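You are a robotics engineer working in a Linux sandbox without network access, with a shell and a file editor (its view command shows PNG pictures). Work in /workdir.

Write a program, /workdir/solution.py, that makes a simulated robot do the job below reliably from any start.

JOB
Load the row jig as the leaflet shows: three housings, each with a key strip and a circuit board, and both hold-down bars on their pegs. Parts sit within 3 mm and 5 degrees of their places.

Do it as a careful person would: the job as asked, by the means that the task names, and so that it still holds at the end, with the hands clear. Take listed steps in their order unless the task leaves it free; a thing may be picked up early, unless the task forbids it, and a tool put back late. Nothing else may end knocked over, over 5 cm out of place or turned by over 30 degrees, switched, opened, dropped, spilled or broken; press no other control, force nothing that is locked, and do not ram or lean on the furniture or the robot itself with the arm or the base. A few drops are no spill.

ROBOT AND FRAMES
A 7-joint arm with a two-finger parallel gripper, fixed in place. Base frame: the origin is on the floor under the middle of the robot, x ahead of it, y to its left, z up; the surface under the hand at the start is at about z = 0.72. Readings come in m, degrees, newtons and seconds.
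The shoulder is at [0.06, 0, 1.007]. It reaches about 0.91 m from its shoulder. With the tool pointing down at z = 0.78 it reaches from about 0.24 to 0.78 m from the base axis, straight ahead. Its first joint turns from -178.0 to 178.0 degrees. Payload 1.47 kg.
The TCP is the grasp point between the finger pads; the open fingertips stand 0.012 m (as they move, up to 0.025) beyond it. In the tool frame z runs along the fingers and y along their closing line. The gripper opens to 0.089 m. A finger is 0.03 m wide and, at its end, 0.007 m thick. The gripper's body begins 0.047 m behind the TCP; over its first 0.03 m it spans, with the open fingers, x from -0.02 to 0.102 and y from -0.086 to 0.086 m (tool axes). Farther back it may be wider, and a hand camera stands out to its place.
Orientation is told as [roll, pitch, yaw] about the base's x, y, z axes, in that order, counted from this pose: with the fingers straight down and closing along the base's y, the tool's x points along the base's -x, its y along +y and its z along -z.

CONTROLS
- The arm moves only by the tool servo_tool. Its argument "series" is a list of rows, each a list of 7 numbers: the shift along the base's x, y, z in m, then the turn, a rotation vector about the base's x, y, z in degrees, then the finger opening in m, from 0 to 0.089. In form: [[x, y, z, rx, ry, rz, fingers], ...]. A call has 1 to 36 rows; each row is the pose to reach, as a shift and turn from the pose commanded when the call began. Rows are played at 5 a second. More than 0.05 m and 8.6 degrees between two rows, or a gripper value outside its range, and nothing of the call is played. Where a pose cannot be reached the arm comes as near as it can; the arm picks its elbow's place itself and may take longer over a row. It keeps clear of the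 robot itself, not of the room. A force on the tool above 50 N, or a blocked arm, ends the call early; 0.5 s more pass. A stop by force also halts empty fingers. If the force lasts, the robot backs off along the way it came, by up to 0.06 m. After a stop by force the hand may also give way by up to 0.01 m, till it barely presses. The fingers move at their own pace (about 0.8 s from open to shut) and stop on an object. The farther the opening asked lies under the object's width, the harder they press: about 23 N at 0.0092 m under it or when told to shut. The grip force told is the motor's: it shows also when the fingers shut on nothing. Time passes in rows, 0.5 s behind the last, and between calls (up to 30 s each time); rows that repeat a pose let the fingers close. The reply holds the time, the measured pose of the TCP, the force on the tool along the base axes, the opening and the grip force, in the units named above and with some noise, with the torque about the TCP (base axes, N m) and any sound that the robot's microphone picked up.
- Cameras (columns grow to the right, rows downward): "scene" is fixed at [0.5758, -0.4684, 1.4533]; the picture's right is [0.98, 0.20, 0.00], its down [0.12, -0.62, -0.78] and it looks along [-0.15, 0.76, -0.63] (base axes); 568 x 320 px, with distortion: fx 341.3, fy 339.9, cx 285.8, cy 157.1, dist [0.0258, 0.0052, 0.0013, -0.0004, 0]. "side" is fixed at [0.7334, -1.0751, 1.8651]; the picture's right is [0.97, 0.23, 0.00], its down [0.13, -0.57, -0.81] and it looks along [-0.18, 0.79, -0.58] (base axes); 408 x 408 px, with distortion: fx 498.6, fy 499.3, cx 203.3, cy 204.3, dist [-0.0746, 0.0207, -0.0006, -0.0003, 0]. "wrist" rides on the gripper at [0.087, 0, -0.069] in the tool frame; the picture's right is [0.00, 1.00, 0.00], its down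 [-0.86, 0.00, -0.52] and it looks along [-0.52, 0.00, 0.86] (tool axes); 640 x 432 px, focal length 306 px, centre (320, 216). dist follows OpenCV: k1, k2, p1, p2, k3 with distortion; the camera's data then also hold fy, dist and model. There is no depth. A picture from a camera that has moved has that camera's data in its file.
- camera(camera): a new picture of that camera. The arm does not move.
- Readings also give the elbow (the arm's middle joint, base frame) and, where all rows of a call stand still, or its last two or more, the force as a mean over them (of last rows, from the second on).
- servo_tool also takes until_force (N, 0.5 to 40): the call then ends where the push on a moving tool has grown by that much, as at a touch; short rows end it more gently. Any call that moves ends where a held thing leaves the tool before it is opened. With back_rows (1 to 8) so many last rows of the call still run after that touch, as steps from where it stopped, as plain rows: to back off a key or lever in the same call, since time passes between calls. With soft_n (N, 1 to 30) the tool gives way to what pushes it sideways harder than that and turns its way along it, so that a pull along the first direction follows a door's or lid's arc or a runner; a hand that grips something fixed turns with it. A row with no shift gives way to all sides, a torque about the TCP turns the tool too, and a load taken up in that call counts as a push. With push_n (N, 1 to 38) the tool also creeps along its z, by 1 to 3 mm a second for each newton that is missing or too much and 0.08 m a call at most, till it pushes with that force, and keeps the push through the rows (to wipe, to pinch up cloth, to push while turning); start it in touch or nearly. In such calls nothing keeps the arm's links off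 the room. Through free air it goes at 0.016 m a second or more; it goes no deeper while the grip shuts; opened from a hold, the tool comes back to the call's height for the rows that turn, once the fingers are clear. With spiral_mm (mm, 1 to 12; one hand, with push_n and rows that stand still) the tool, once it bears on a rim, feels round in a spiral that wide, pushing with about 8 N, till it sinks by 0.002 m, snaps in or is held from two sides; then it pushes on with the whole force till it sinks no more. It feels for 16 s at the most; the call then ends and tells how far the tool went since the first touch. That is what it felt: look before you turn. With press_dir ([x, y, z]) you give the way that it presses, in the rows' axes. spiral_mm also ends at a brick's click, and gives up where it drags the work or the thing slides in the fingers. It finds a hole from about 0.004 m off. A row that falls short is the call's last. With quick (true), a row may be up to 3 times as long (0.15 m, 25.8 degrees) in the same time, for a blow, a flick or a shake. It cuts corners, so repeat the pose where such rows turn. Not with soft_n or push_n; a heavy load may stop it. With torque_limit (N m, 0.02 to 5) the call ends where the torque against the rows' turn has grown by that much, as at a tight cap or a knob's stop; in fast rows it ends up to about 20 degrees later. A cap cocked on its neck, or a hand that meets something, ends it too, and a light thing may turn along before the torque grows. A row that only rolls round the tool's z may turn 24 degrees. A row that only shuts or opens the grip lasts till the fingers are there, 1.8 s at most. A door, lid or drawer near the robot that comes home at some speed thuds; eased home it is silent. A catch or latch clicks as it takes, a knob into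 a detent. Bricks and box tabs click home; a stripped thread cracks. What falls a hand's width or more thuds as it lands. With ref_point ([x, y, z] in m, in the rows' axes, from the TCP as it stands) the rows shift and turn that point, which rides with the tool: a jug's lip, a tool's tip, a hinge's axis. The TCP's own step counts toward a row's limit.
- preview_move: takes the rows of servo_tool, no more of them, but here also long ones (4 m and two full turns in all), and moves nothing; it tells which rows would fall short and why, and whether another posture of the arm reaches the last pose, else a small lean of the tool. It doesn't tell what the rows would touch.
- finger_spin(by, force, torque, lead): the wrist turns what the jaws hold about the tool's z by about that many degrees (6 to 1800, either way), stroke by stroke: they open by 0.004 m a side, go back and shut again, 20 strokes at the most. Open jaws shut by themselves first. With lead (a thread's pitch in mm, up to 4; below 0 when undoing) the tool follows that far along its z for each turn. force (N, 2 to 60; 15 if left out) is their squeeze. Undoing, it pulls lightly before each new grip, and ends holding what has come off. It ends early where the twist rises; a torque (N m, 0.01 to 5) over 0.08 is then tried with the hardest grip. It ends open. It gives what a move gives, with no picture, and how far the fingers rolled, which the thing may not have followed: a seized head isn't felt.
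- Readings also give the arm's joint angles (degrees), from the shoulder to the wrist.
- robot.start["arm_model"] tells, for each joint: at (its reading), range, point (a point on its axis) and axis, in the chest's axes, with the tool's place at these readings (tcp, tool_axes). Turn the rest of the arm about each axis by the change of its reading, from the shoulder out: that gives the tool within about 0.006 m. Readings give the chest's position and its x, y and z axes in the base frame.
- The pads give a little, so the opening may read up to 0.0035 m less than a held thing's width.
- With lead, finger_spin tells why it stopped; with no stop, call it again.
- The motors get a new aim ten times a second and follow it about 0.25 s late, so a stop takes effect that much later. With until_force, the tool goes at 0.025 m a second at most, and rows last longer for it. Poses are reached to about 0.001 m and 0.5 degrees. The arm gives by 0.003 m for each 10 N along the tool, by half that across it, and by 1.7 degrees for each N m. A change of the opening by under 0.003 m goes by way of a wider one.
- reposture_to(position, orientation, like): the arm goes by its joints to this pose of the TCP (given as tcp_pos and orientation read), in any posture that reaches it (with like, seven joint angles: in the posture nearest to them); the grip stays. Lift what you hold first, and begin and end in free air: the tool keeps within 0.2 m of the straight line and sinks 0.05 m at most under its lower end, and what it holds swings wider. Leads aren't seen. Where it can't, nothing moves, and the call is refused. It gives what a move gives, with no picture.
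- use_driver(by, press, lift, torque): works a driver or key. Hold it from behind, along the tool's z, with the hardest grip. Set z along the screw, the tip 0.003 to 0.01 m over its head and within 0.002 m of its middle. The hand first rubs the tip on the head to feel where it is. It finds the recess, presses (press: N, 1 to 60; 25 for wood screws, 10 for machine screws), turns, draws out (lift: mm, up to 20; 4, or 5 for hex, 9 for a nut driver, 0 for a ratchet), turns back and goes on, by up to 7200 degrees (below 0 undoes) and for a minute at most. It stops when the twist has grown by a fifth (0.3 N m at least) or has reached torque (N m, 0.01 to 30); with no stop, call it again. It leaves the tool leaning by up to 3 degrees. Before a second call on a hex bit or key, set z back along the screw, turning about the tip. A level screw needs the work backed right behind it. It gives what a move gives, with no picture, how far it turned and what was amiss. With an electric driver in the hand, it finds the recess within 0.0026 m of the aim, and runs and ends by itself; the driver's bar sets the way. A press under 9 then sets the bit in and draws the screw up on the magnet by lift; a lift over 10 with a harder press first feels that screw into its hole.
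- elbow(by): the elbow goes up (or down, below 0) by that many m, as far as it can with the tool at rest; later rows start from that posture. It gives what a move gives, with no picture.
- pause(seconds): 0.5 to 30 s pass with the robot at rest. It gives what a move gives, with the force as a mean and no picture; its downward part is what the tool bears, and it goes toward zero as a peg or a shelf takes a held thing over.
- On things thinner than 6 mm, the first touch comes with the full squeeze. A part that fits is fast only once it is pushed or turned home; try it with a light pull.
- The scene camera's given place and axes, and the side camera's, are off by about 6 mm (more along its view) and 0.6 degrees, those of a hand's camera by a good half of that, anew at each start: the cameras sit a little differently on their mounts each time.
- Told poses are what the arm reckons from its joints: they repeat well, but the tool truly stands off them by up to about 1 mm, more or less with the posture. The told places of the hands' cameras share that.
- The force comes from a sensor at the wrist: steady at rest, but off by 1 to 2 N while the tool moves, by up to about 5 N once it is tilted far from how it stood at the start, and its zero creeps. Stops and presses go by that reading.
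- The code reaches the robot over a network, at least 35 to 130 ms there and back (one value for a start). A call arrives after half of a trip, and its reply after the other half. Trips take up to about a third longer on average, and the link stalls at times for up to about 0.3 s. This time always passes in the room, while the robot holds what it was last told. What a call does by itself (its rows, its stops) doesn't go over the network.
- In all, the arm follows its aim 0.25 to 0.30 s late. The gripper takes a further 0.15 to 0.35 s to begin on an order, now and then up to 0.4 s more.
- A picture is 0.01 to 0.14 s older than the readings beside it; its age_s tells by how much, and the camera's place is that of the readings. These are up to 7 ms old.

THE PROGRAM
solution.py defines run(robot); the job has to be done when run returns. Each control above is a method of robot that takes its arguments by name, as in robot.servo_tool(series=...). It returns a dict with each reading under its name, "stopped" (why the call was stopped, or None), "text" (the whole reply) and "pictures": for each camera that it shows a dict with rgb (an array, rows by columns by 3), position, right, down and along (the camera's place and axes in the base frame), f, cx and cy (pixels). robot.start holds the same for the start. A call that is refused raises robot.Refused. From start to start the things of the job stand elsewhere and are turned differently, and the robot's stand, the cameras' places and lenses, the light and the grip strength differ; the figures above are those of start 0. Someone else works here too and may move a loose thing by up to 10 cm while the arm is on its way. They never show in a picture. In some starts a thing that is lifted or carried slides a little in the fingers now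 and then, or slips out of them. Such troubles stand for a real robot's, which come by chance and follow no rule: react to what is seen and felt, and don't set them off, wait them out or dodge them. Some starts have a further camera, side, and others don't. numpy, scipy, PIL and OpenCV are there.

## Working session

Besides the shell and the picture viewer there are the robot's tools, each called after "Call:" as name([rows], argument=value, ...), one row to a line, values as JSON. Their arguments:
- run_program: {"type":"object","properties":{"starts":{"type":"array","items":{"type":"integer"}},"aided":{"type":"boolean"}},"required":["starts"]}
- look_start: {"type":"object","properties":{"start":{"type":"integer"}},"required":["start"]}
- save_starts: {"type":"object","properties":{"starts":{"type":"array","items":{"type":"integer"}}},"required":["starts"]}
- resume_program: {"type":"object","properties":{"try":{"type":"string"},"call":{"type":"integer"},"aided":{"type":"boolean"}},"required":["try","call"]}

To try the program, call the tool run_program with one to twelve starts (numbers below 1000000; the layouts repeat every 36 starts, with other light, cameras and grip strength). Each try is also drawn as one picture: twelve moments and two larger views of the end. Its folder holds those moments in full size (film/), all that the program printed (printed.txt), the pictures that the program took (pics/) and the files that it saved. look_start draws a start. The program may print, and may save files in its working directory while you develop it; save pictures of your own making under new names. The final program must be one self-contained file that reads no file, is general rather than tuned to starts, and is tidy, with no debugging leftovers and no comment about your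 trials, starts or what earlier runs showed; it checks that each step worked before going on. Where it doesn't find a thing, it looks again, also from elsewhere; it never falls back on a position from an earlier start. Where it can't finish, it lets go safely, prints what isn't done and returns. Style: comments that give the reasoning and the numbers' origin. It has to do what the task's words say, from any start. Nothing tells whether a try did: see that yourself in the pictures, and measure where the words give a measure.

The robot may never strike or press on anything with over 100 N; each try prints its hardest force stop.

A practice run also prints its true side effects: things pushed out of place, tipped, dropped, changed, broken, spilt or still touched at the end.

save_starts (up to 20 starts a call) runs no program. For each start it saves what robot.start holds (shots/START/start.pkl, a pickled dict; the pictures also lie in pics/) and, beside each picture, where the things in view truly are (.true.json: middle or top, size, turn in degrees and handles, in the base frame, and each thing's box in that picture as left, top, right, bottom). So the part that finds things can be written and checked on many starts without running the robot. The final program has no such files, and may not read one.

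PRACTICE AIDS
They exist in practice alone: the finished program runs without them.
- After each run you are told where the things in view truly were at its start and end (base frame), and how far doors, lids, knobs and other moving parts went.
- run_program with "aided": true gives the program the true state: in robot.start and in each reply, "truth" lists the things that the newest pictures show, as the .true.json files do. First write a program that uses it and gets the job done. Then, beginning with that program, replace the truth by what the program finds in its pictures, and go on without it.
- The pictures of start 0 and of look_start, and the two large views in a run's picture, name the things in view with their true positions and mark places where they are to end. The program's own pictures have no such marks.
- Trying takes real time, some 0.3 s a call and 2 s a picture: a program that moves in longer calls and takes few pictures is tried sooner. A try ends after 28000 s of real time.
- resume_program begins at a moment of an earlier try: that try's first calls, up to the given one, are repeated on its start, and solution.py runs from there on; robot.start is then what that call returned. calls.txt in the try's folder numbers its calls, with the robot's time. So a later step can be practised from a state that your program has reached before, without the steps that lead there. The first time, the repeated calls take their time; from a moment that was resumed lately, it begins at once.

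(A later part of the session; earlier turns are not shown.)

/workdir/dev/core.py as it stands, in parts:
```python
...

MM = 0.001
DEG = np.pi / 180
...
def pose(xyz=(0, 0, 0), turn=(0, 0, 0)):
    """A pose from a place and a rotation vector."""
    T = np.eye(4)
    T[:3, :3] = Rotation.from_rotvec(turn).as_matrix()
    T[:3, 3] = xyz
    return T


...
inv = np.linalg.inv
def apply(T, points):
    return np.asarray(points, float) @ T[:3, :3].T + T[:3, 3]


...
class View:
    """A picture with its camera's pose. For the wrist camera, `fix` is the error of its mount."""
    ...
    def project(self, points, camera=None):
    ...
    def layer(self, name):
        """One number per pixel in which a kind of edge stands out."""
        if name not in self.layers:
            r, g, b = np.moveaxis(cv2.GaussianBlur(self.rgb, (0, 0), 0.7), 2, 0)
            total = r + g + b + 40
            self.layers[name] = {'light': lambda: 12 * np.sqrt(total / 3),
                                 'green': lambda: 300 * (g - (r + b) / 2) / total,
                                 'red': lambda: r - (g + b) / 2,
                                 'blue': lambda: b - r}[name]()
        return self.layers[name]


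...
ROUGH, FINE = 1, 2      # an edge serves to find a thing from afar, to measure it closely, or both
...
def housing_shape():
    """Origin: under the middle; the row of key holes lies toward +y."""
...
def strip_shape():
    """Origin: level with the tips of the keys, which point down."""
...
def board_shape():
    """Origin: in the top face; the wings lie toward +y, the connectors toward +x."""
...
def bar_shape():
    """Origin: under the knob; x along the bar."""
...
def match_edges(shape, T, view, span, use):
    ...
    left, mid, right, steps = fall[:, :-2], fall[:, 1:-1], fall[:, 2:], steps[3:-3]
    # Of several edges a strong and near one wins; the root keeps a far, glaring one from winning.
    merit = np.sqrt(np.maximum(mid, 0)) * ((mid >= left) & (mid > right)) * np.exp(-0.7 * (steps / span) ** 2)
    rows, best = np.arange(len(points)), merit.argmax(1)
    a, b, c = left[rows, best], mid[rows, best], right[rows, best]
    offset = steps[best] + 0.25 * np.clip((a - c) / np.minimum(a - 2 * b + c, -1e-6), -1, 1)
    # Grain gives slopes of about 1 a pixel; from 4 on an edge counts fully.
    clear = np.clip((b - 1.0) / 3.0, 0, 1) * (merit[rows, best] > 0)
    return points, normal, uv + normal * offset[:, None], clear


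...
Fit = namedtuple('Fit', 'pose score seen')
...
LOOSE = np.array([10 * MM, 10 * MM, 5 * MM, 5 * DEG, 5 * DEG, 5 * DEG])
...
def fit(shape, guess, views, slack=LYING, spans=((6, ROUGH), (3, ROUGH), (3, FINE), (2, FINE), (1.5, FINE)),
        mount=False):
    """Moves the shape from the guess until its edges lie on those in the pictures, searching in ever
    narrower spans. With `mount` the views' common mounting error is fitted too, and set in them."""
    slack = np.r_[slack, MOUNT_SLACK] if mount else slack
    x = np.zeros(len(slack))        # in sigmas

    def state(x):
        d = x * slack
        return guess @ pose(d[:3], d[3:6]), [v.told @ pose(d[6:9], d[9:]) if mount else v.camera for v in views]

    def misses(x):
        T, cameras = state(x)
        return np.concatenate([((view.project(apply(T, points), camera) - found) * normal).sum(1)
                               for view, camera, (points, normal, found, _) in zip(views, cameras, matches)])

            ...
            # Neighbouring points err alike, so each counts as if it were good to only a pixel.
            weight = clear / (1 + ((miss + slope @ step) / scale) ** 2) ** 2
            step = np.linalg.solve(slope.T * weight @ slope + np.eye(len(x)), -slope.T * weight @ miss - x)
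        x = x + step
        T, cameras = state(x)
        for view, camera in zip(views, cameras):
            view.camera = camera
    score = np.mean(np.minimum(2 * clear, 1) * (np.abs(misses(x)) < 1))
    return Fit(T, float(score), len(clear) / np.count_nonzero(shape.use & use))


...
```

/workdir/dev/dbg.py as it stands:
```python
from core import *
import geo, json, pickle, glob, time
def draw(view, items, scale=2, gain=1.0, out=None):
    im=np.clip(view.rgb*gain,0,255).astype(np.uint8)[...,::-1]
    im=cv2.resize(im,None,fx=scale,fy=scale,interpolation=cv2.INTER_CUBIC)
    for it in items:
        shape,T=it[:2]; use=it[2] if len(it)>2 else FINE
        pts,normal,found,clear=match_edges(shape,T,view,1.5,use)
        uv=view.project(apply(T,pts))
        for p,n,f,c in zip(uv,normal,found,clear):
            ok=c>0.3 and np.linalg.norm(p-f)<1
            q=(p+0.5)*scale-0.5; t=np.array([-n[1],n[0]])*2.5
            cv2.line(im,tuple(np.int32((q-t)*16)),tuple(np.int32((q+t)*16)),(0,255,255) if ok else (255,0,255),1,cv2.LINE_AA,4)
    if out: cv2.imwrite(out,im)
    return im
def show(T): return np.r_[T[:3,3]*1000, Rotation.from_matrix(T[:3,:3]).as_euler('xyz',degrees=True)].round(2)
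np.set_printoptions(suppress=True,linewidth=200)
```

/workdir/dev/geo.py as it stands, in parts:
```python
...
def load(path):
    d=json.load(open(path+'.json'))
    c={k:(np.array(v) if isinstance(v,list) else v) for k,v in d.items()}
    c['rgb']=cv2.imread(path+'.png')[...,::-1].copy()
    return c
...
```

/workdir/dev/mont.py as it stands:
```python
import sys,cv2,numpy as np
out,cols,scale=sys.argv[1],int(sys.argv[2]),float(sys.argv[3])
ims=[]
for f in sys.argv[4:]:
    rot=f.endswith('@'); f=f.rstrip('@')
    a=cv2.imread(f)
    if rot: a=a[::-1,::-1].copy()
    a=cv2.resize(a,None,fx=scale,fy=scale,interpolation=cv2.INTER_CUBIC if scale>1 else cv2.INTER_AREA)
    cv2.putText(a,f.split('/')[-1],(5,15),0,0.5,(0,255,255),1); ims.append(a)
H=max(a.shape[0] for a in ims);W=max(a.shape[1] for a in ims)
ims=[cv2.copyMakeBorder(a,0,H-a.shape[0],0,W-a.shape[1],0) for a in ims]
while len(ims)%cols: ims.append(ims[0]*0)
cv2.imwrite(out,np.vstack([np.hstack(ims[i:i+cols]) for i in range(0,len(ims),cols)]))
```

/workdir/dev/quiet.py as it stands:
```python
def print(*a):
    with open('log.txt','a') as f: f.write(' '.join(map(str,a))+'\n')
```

View /workdir/view/a.png

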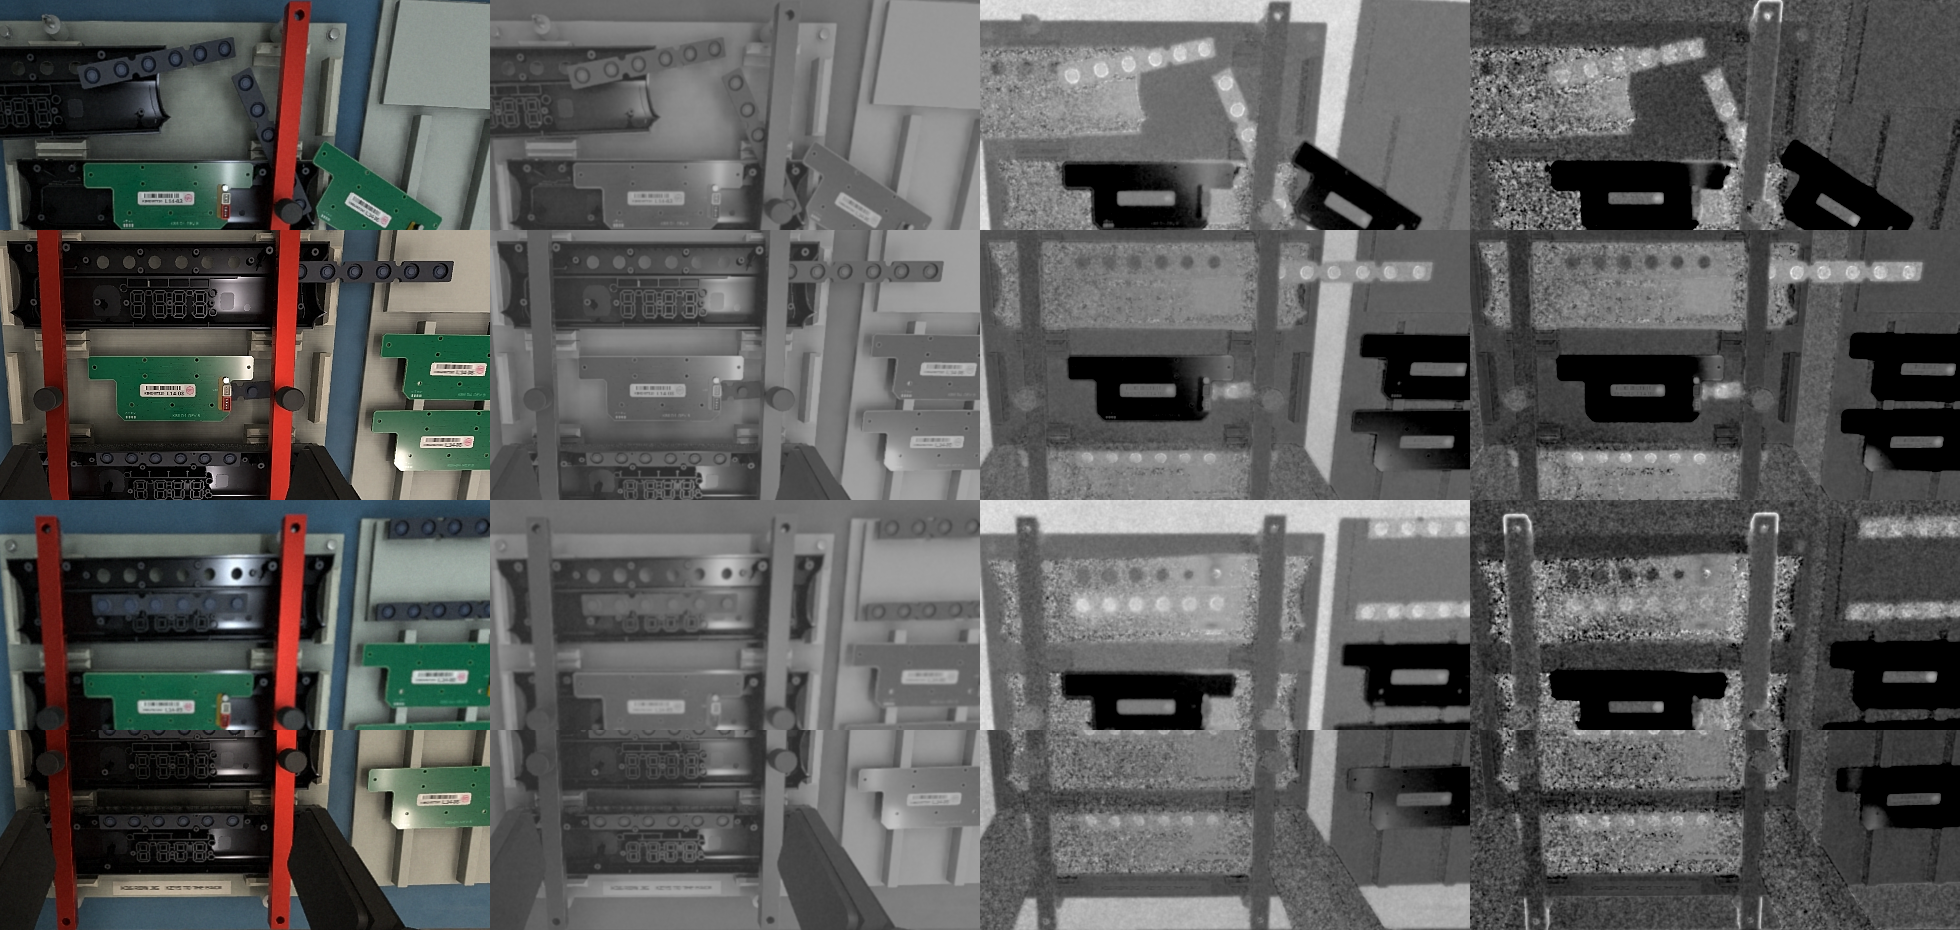

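```bash
cd /workdir; G=($(ls runs/010_start4/pics/*_wrist.png)); python3 dev/mont.py view/a.png 3 1 ${G[31]} ${G[32]} ${G[35]} 
```

```text
(no output)
```

View /workdir/view/a.png

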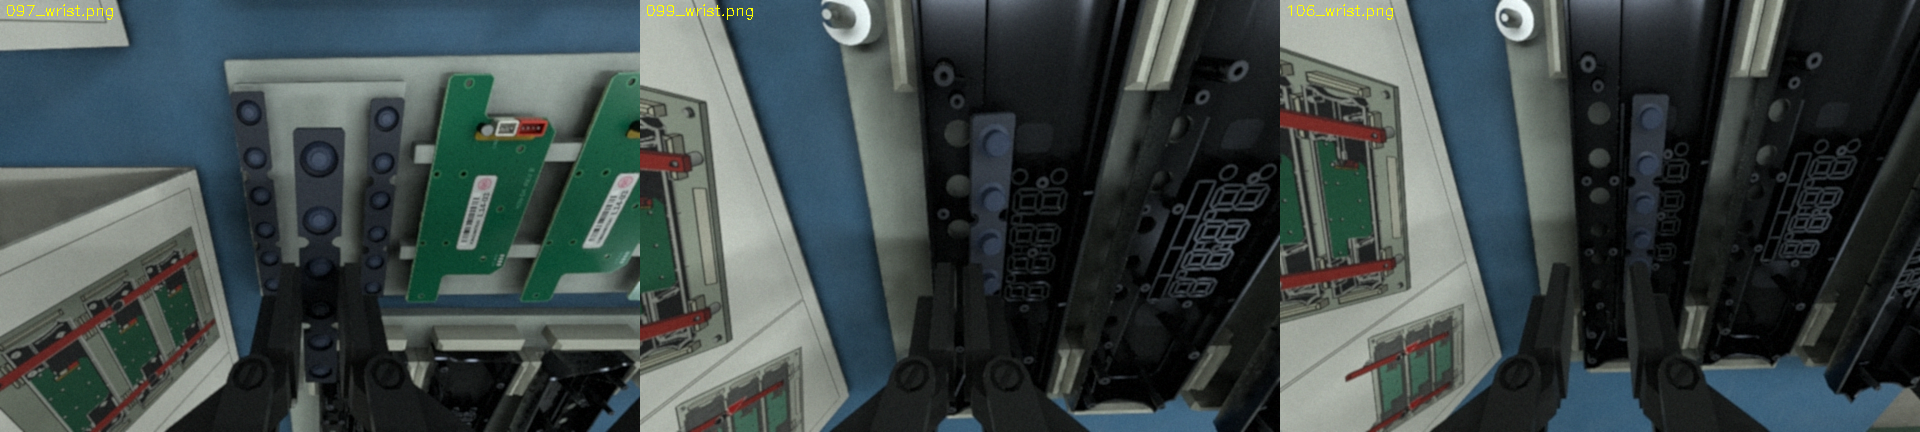

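```bash
cd /workdir/dev; cp core.py core_v1.py; cat > mkdata.py <<'E'
# reference poses for the pictures of the blind runs
from core_v1 import *
import geo,glob,re,ast,pickle
S={'h':housing_shape(),'s':strip_shape(),'b':board_shape(),'r':bar_shape()}
def P(v): return pose(np.array(v[:3])*MM,Rotation.from_euler('xyz',v[3:],True).as_rotvec())
data=[]
for d in sorted(glob.glob('../runs/010_*')+glob.glob('../runs/011_*')):
    L=open(d+'/log.txt').read().split('\n'); F=[f[:-4] for f in sorted(glob.glob(d+'/pics/*wrist.png'))]
    l=[l for l in L if l.startswith('jig')][0]; j,fx=[ast.literal_eval(x) for x in re.findall(r'\[[^\]]*\]',l)]
    J,fix=P(j),P(fx)
    parts={k:[J@P(ast.literal_eval(re.findall(r'\[[^\]]*\]',l)[-1])) for l in L if re.match(k+r' 0\.',l)][:-1] for k in 'hsbr'}
    op=[float(l.split(' g ')[1].split()[0]) for l in L if l.split(' ')[0] in('pre','shut','lift','hover','touch','open','up')]
    fits=[l for l in L if re.match(r'. \w+fit',l)]
    n=0
    for k in 'hsbr':
        for T in parts[k]:
            fs=[(F[8+n+i],op[n+i],float(fits[n+i].split()[2])) for i in range(7)]; n+=7
            sv=F[{'h':5,'s':6,'b':6,'r':7}[k]]
            vs=[View(geo.load(sv),0.089,fix),View(geo.load(fs[0][0]),fs[0][1],fix)]
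            f=fit(S[k],T,vs)
            data.append(dict(run=d,kind=k,J=J,fix=fix,T=f.pose,score=f.score,survey=sv,files=fs))
pickle.dump(data,open('data.pkl','wb')); print(len(data),[(d['run'][-9:],d['kind']) for d in data if d['score']<0.55])
E
python3 mkdata.py
python3 - <<'E'
s=open('/workdir/dev/core.py').read()
s=s.replace("""            total = r + g + b + 40
            self.layers[name] = {'light': lambda: 12 * np.sqrt(total / 3),
                                 'green': lambda: 300 * (g - (r + b) / 2) / total,
                                 'red': lambda: r - (g + b) / 2,
                                 'blue': lambda: b - r}[name]()""","""            total = r + g + b + 40
            self.layers[name] = {'light': lambda: (r + g + b) / 3 if OPT['lin'] else 12 * np.sqrt(total / 3),
                                 'green': lambda: g - (r + b) / 2 if OPT['lin'] else 300 * (g - (r + b) / 2) / total,
                                 'violet': lambda: 600 * (b - g) / total,
                                 'red': lambda: r - (g + b) / 2,
                                 'blue': lambda: b - r}[name]()""")
s=s.replace("MM = 0.001","OPT = dict(lin=0, grow=0.4)\nMM = 0.001")
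s=s.replace("return points, normal, uv + normal * offset[:, None], clear","return points, normal, uv + normal * offset[:, None], clear, sign[:, 0]")
s=s.replace("""    x = np.zeros(len(slack))        # in sigmas""","""    slack = np.r_[slack, OPT['grow']]
    x = np.zeros(len(slack))        # in sigmas""")
s=s.replace("pose(d[6:9], d[9:])","pose(d[6:9], d[9:12])")
s=s.replace("""((view.project(apply(T, points), camera) - found) * normal).sum(1)
                               for view, camera, (points, normal, found, _) in""","""((view.project(apply(T, points), camera) - found) * normal).sum(1) + x[-1] * slack[-1] * sign
                               for view, camera, (points, normal, found, _, sign) in""")
s=s.replace("    return Fit(T, float(score),","    OPT['g']=x[-1]*slack[-1]\n    return Fit(T, float(score),")
open('/workdir/dev/core.py','w').write(s)
E
sed -i 's/pts,normal,found,clear=match_edges/pts,normal,found,clear,_=match_edges/' dbg.py
cat > t6.py <<'E'
from dbg import *
import core,sys
data=pickle.load(open('data.pkl','rb'))
S={'h':housing_shape(),'s':strip_shape(),'b':board_shape(),'r':bar_shape()}
FO=((4,FINE),(3,FINE),(2,FINE),(1.5,FINE))
for lin,grow in ((0,1e-3),(0,0.4),(1,1e-3),(1,0.4)):
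  core.OPT.update(lin=lin,grow=grow); print('lin',lin,'grow',grow)
  for k in 'hsbr':
    R={'survey':[],'pre':[],'both':[],'hand':[]}
    for d in data:
        if d['kind']!=k or d['score']<0.55: continue
        vs=[View(geo.load(d['survey']),0.089,d['fix'])]+[View(geo.load(f),o,d['fix']) for f,o,_ in d['files'][:4]]
        for name,v in (('survey',vs[:1]),('pre',vs[1:2]),('both',vs[:2])):
            f=fit(S[k],d['T'],v,LOOSE,FO); R[name].append(np.r_[show(inv(d['T'])@f.pose),f.score,core.OPT['g']])
        if min(x[2] for x in d['files'][1:4])>0.55:
            f=fit(S[k],d['T'],vs[2:3],LOOSE,FO); h=inv(vs[2].tool)@f.pose
            f=fit(S[k],vs[4].tool@h,vs[4:5],LOOSE,FO); R['hand'].append(np.r_[show(inv(vs[4].tool@h)@f.pose),f.score,core.OPT['g']])
    for n,r in R.items():
        r=np.array(r); print(' ',k,n.ljust(6),np.median(r,0).round(2),(np.percentile(r,90,0)-np.percentile(r,10,0)).round(2)[:6],r[:,6].min().round(2))
E
python3 t6.py
```

```text
99 [('10_start4', 'h'), ('10_start4', 's'), ('10_start4', 'b')]
lin 0 grow 0.001
  h survey [-0.02  0.16  0.15  0.46  0.03  0.    0.93  0.  ] [0.36 0.77 0.72 1.32 0.24 0.16] 0.67
  h pre    [ 0.13  0.12 -0.22  0.4  -0.11 -0.01  0.83  0.  ] [0.55 0.14 0.62 0.4  0.38 0.06] 0.72
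  h both   [ 0.    0.13 -0.08  0.46 -0.05  0.    0.87  0.  ] [0.12 0.15 0.24 0.5  0.3  0.02] 0.71
  h hand   [-0.02 -0.03 -0.02 -0.04  0.02 -0.01  0.78 -0.  ] [0.5  0.22 0.44 0.34 0.35 0.2 ] 0.24
  s survey [ 0.18  0.24 -0.35  1.13 -0.99 -0.32  0.89 -0.  ] [0.5  0.76 0.9  4.06 2.07 0.42] 0.76
  s pre    [ 0.17  0.18  0.49  1.35 -0.36  0.02  0.93  0.  ] [0.62 0.47 0.5  2.8  1.08 0.08] 0.82
  s both   [ 0.07  0.18  0.2   1.32 -0.2   0.    0.91 -0.  ] [0.16 0.42 0.3  2.93 0.52 0.03] 0.77
  s hand   [ 0.21  0.01  0.22  0.1  -0.19 -0.01  0.62  0.  ] [0.38 0.13 0.13 0.58 0.45 0.17] 0.59
  b survey [-0.22 -0.32 -0.7   0.97 -0.12 -0.06  0.75 -0.  ] [0.52 1.08 1.67 2.24 1.7  0.22] 0.62
  b pre    [ 0.11  0.06 -0.04 -0.44  0.3   0.02  0.78 -0.  ] [0.68 0.16 0.68 0.89 0.4  0.1 ] 0.58
  b both   [ 0.04 -0.07 -0.1   0.8   0.12  0.01  0.77 -0.  ] [0.38 0.24 0.68 2.02 0.73 0.07] 0.56
  b hand   [-0.12 -0.02 -0.11  0.2   0.   -0.02  0.83 -0.  ] [0.91 0.19 0.61 0.91 0.51 0.18] 0.65
  r survey [0.   0.14 0.28 0.52 0.02 0.06 0.97 0.  ] [0.27 0.53 0.45 4.42 0.28 0.12] 0.9
  r pre    [ 0.42  0.02  0.37  0.07  0.14 -0.02  0.92  0.  ] [1.67 0.18 1.66 0.35 0.24 0.04] 0.89
  r both   [0.03 0.03 0.09 0.18 0.03 0.   0.95 0.  ] [0.18 0.16 0.34 0.87 0.18 0.01] 0.89
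  r hand   [ 0.26 -0.08  0.09 -0.4   0.01  0.01  0.89  0.  ] [2.13 0.29 1.14 2.13 0.92 0.05] 0.85
lin 0 grow 0.4
  h survey [-0.02  0.08  0.12  0.24  0.03 -0.    0.9   0.13] [0.34 0.57 0.59 0.92 0.24 0.12] 0.7
  h pre    [ 0.04  0.1  -0.07  0.3  -0.04 -0.02  0.84  0.1 ] [0.5  0.13 0.51 0.2  0.29 0.05] 0.8
  h both   [-0.02  0.08  0.    0.3   0.02 -0.01  0.85  0.12] [0.1  0.11 0.2  0.36 0.22 0.04] 0.75
  h hand   [-0.   -0.02 -0.02 -0.11  0.02 -0.02  0.79 -0.02] [0.56 0.2  0.48 0.49 0.39 0.18] 0.24
  s survey [ 0.16  0.24 -0.52  0.84 -1.02 -0.32  0.9  -0.05] [0.49 0.78 0.86 2.68 2.09 0.34] 0.75
  s pre    [ 0.2   0.17  0.57  1.3  -0.38  0.02  0.93  0.03] [0.66 0.42 0.57 2.58 1.09 0.08] 0.84
  s both   [ 0.07  0.18  0.2   1.44 -0.2   0.    0.91 -0.03] [0.16 0.39 0.34 2.7  0.54 0.04] 0.78
  s hand   [ 0.18  0.    0.17 -0.05 -0.16 -0.02  0.62  0.05] [0.38 0.1  0.2  0.51 0.4  0.16] 0.59
  b survey [-0.26  0.08  0.43  0.02  0.32 -0.18  0.89 -0.29] [0.58 0.6  0.82 0.82 2.15 0.38] 0.65
  b pre    [ 0.34  0.02  0.78 -0.18 -0.08  0.02  0.87 -0.42] [0.54 0.16 0.52 0.62 0.3  0.14] 0.73
  b both   [ 0.08  0.02  0.38 -0.12  0.02  0.01  0.86 -0.3 ] [0.4  0.14 0.86 0.9  0.5  0.12] 0.67
  b hand   [-0.17 -0.03 -0.11  0.23  0.03 -0.02  0.85 -0.23] [0.76 0.16 0.5  1.19 0.53 0.17] 0.76
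  r survey [-0.02  0.02 -0.24 -0.07  0.01  0.06  0.97  0.24] [0.13 0.27 0.81 0.45 0.12 0.09] 0.96
  r pre    [-0.64  0.03 -1.02  0.1   0.24 -0.01  0.93  0.15] [1.59 0.28 1.48 1.15 0.25 0.04] 0.91
  r both   [ 0.    0.02 -0.21  0.11  0.06  0.02  0.95  0.2 ] [0.25 0.11 0.58 0.45 0.24 0.04] 0.94
  r hand   [ 0.23 -0.08  0.08 -0.14 -0.02  0.01  0.89  0.07] [2.22 0.37 1.43 2.25 0.87 0.03] 0.85
lin 1 grow 0.001
  h survey [-0.02  0.08  0.21  0.15  0.    0.    0.9   0.  ] [0.36 0.66 0.75 1.12 0.36 0.16] 0.71
  h pre    [ 0.04  0.06  0.    0.22 -0.02 -0.02  0.84 -0.  ] [0.55 0.13 0.51 0.28 0.23 0.05] 0.78
  h both   [-0.02  0.04  0.04  0.24  0.04 -0.01  0.86  0.  ] [0.1  0.11 0.2  0.41 0.2  0.04] 0.75
  h hand   [-0.03 -0.02  0.02 -0.03  0.03 -0.02  0.78 -0.  ] [0.5  0.29 0.34 0.38 0.53 0.12] 0.24
  s survey [ 0.18  0.23 -0.17  1.37 -0.98 -0.32  0.89 -0.  ] [0.5  0.67 0.9  4.32 1.99 0.38] 0.74
  s pre    [ 0.22  0.14  0.62  1.08 -0.4   0.02  0.94 -0.  ] [0.74 0.38 0.54 2.35 1.14 0.08] 0.83
  s both   [ 0.08  0.14  0.26  1.18 -0.18  0.    0.91 -0.  ] [0.2  0.38 0.29 2.88 0.54 0.02] 0.79
  s hand   [ 0.17 -0.01  0.19 -0.03 -0.16 -0.01  0.62  0.  ] [0.43 0.12 0.13 0.43 0.43 0.17] 0.58
  b survey [-0.35  0.97  2.8  -1.52  0.08 -0.15  0.88  0.  ] [0.57 1.69 1.58 2.59 1.94 0.32] 0.75
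  b pre    [ 0.98  0.    2.24  0.64 -0.52  0.    0.82 -0.  ] [0.6  0.16 0.61 0.49 0.3  0.15] 0.63
  b both   [ 0.48  0.04  1.74 -0.14 -0.41  0.03  0.79  0.  ] [0.82 0.26 2.05 2.78 1.6  0.54] 0.61
  b hand   [ 0.02  0.01  0.18 -0.2   0.18  0.01  0.71  0.  ] [0.84 0.11 0.67 1.07 0.7  0.23] 0.67
  r survey [-0.02  0.11  0.26  0.45  0.01  0.05  0.96  0.  ] [0.25 0.51 0.4  4.45 0.31 0.11] 0.9
  r pre    [ 0.43  0.02  0.38  0.1   0.14 -0.02  0.92  0.  ] [1.7  0.15 1.68 0.3  0.21 0.04] 0.9
  r both   [0.04 0.03 0.09 0.12 0.02 0.   0.94 0.  ] [0.14 0.14 0.34 0.8  0.13 0.01] 0.89
  r hand   [ 0.22 -0.08  0.11 -0.34  0.    0.01  0.88 -0.  ] [2.09 0.29 1.24 2.21 0.86 0.06] 0.84
lin 1 grow 0.4
  h survey [-0.02  0.04  0.22  0.08 -0.01  0.    0.89  0.05] [0.36 0.59 0.66 0.86 0.36 0.12] 0.7
  h pre    [ 0.04  0.07 -0.02  0.25 -0.03 -0.02  0.84 -0.01] [0.52 0.14 0.51 0.16 0.24 0.06] 0.79
  h both   [-0.02  0.03  0.06  0.22  0.04 -0.01  0.85  0.03] [0.11 0.12 0.24 0.34 0.2  0.04] 0.75
  h hand   [-0.02 -0.01  0.   -0.09  0.04 -0.02  0.79 -0.1 ] [0.38 0.18 0.42 0.38 0.36 0.16] 0.25
  s survey [ 0.17  0.2  -0.45  0.66 -1.01 -0.34  0.89 -0.08] [0.48 0.7  0.87 2.28 2.09 0.32] 0.75
  s pre    [ 0.21  0.14  0.6   1.12 -0.4   0.02  0.94 -0.01] [0.73 0.37 0.56 2.34 1.13 0.08] 0.83
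  s both   [ 0.08  0.16  0.23  1.19 -0.2   0.    0.91 -0.06] [0.18 0.34 0.36 2.35 0.56 0.03] 0.78
  s hand   [ 0.17 -0.01  0.18 -0.08 -0.14 -0.02  0.62  0.  ] [0.34 0.09 0.19 0.42 0.35 0.16] 0.58
  b survey [-0.28  0.84  2.38 -1.31 -0.1  -0.11  0.89  0.11] [0.62 1.44 1.06 2.32 1.6  0.32] 0.76
  b pre    [ 0.88 -0.01  2.38  0.76 -0.58  0.    0.82 -0.08] [0.68 0.16 0.88 0.5  0.31 0.12] 0.65
  b both   [ 0.24  0.22  0.94 -0.58 -0.33  0.06  0.82  0.39] [0.52 0.38 1.36 2.02 0.76 0.16] 0.7
  b hand   [ 0.    0.    0.08 -0.06  0.18  0.01  0.72  0.12] [0.87 0.07 0.71 0.98 0.84 0.26] 0.68
  r survey [-0.02  0.02 -0.24 -0.13  0.01  0.06  0.97  0.25] [0.13 0.28 0.81 0.47 0.11 0.09] 0.96
  r pre    [-0.56  0.03 -1.    0.17  0.23 -0.02  0.93  0.15] [1.79 0.25 1.5  1.   0.24 0.04] 0.91
  r both   [ 0.    0.02 -0.2   0.09  0.04  0.01  0.95  0.2 ] [0.27 0.1  0.56 0.39 0.22 0.04] 0.94
  r hand   [ 0.26 -0.09  0.12 -0.09  0.05  0.02  0.89  0.06] [2.25 0.26 1.54 2.04 0.81 0.04] 0.86
```

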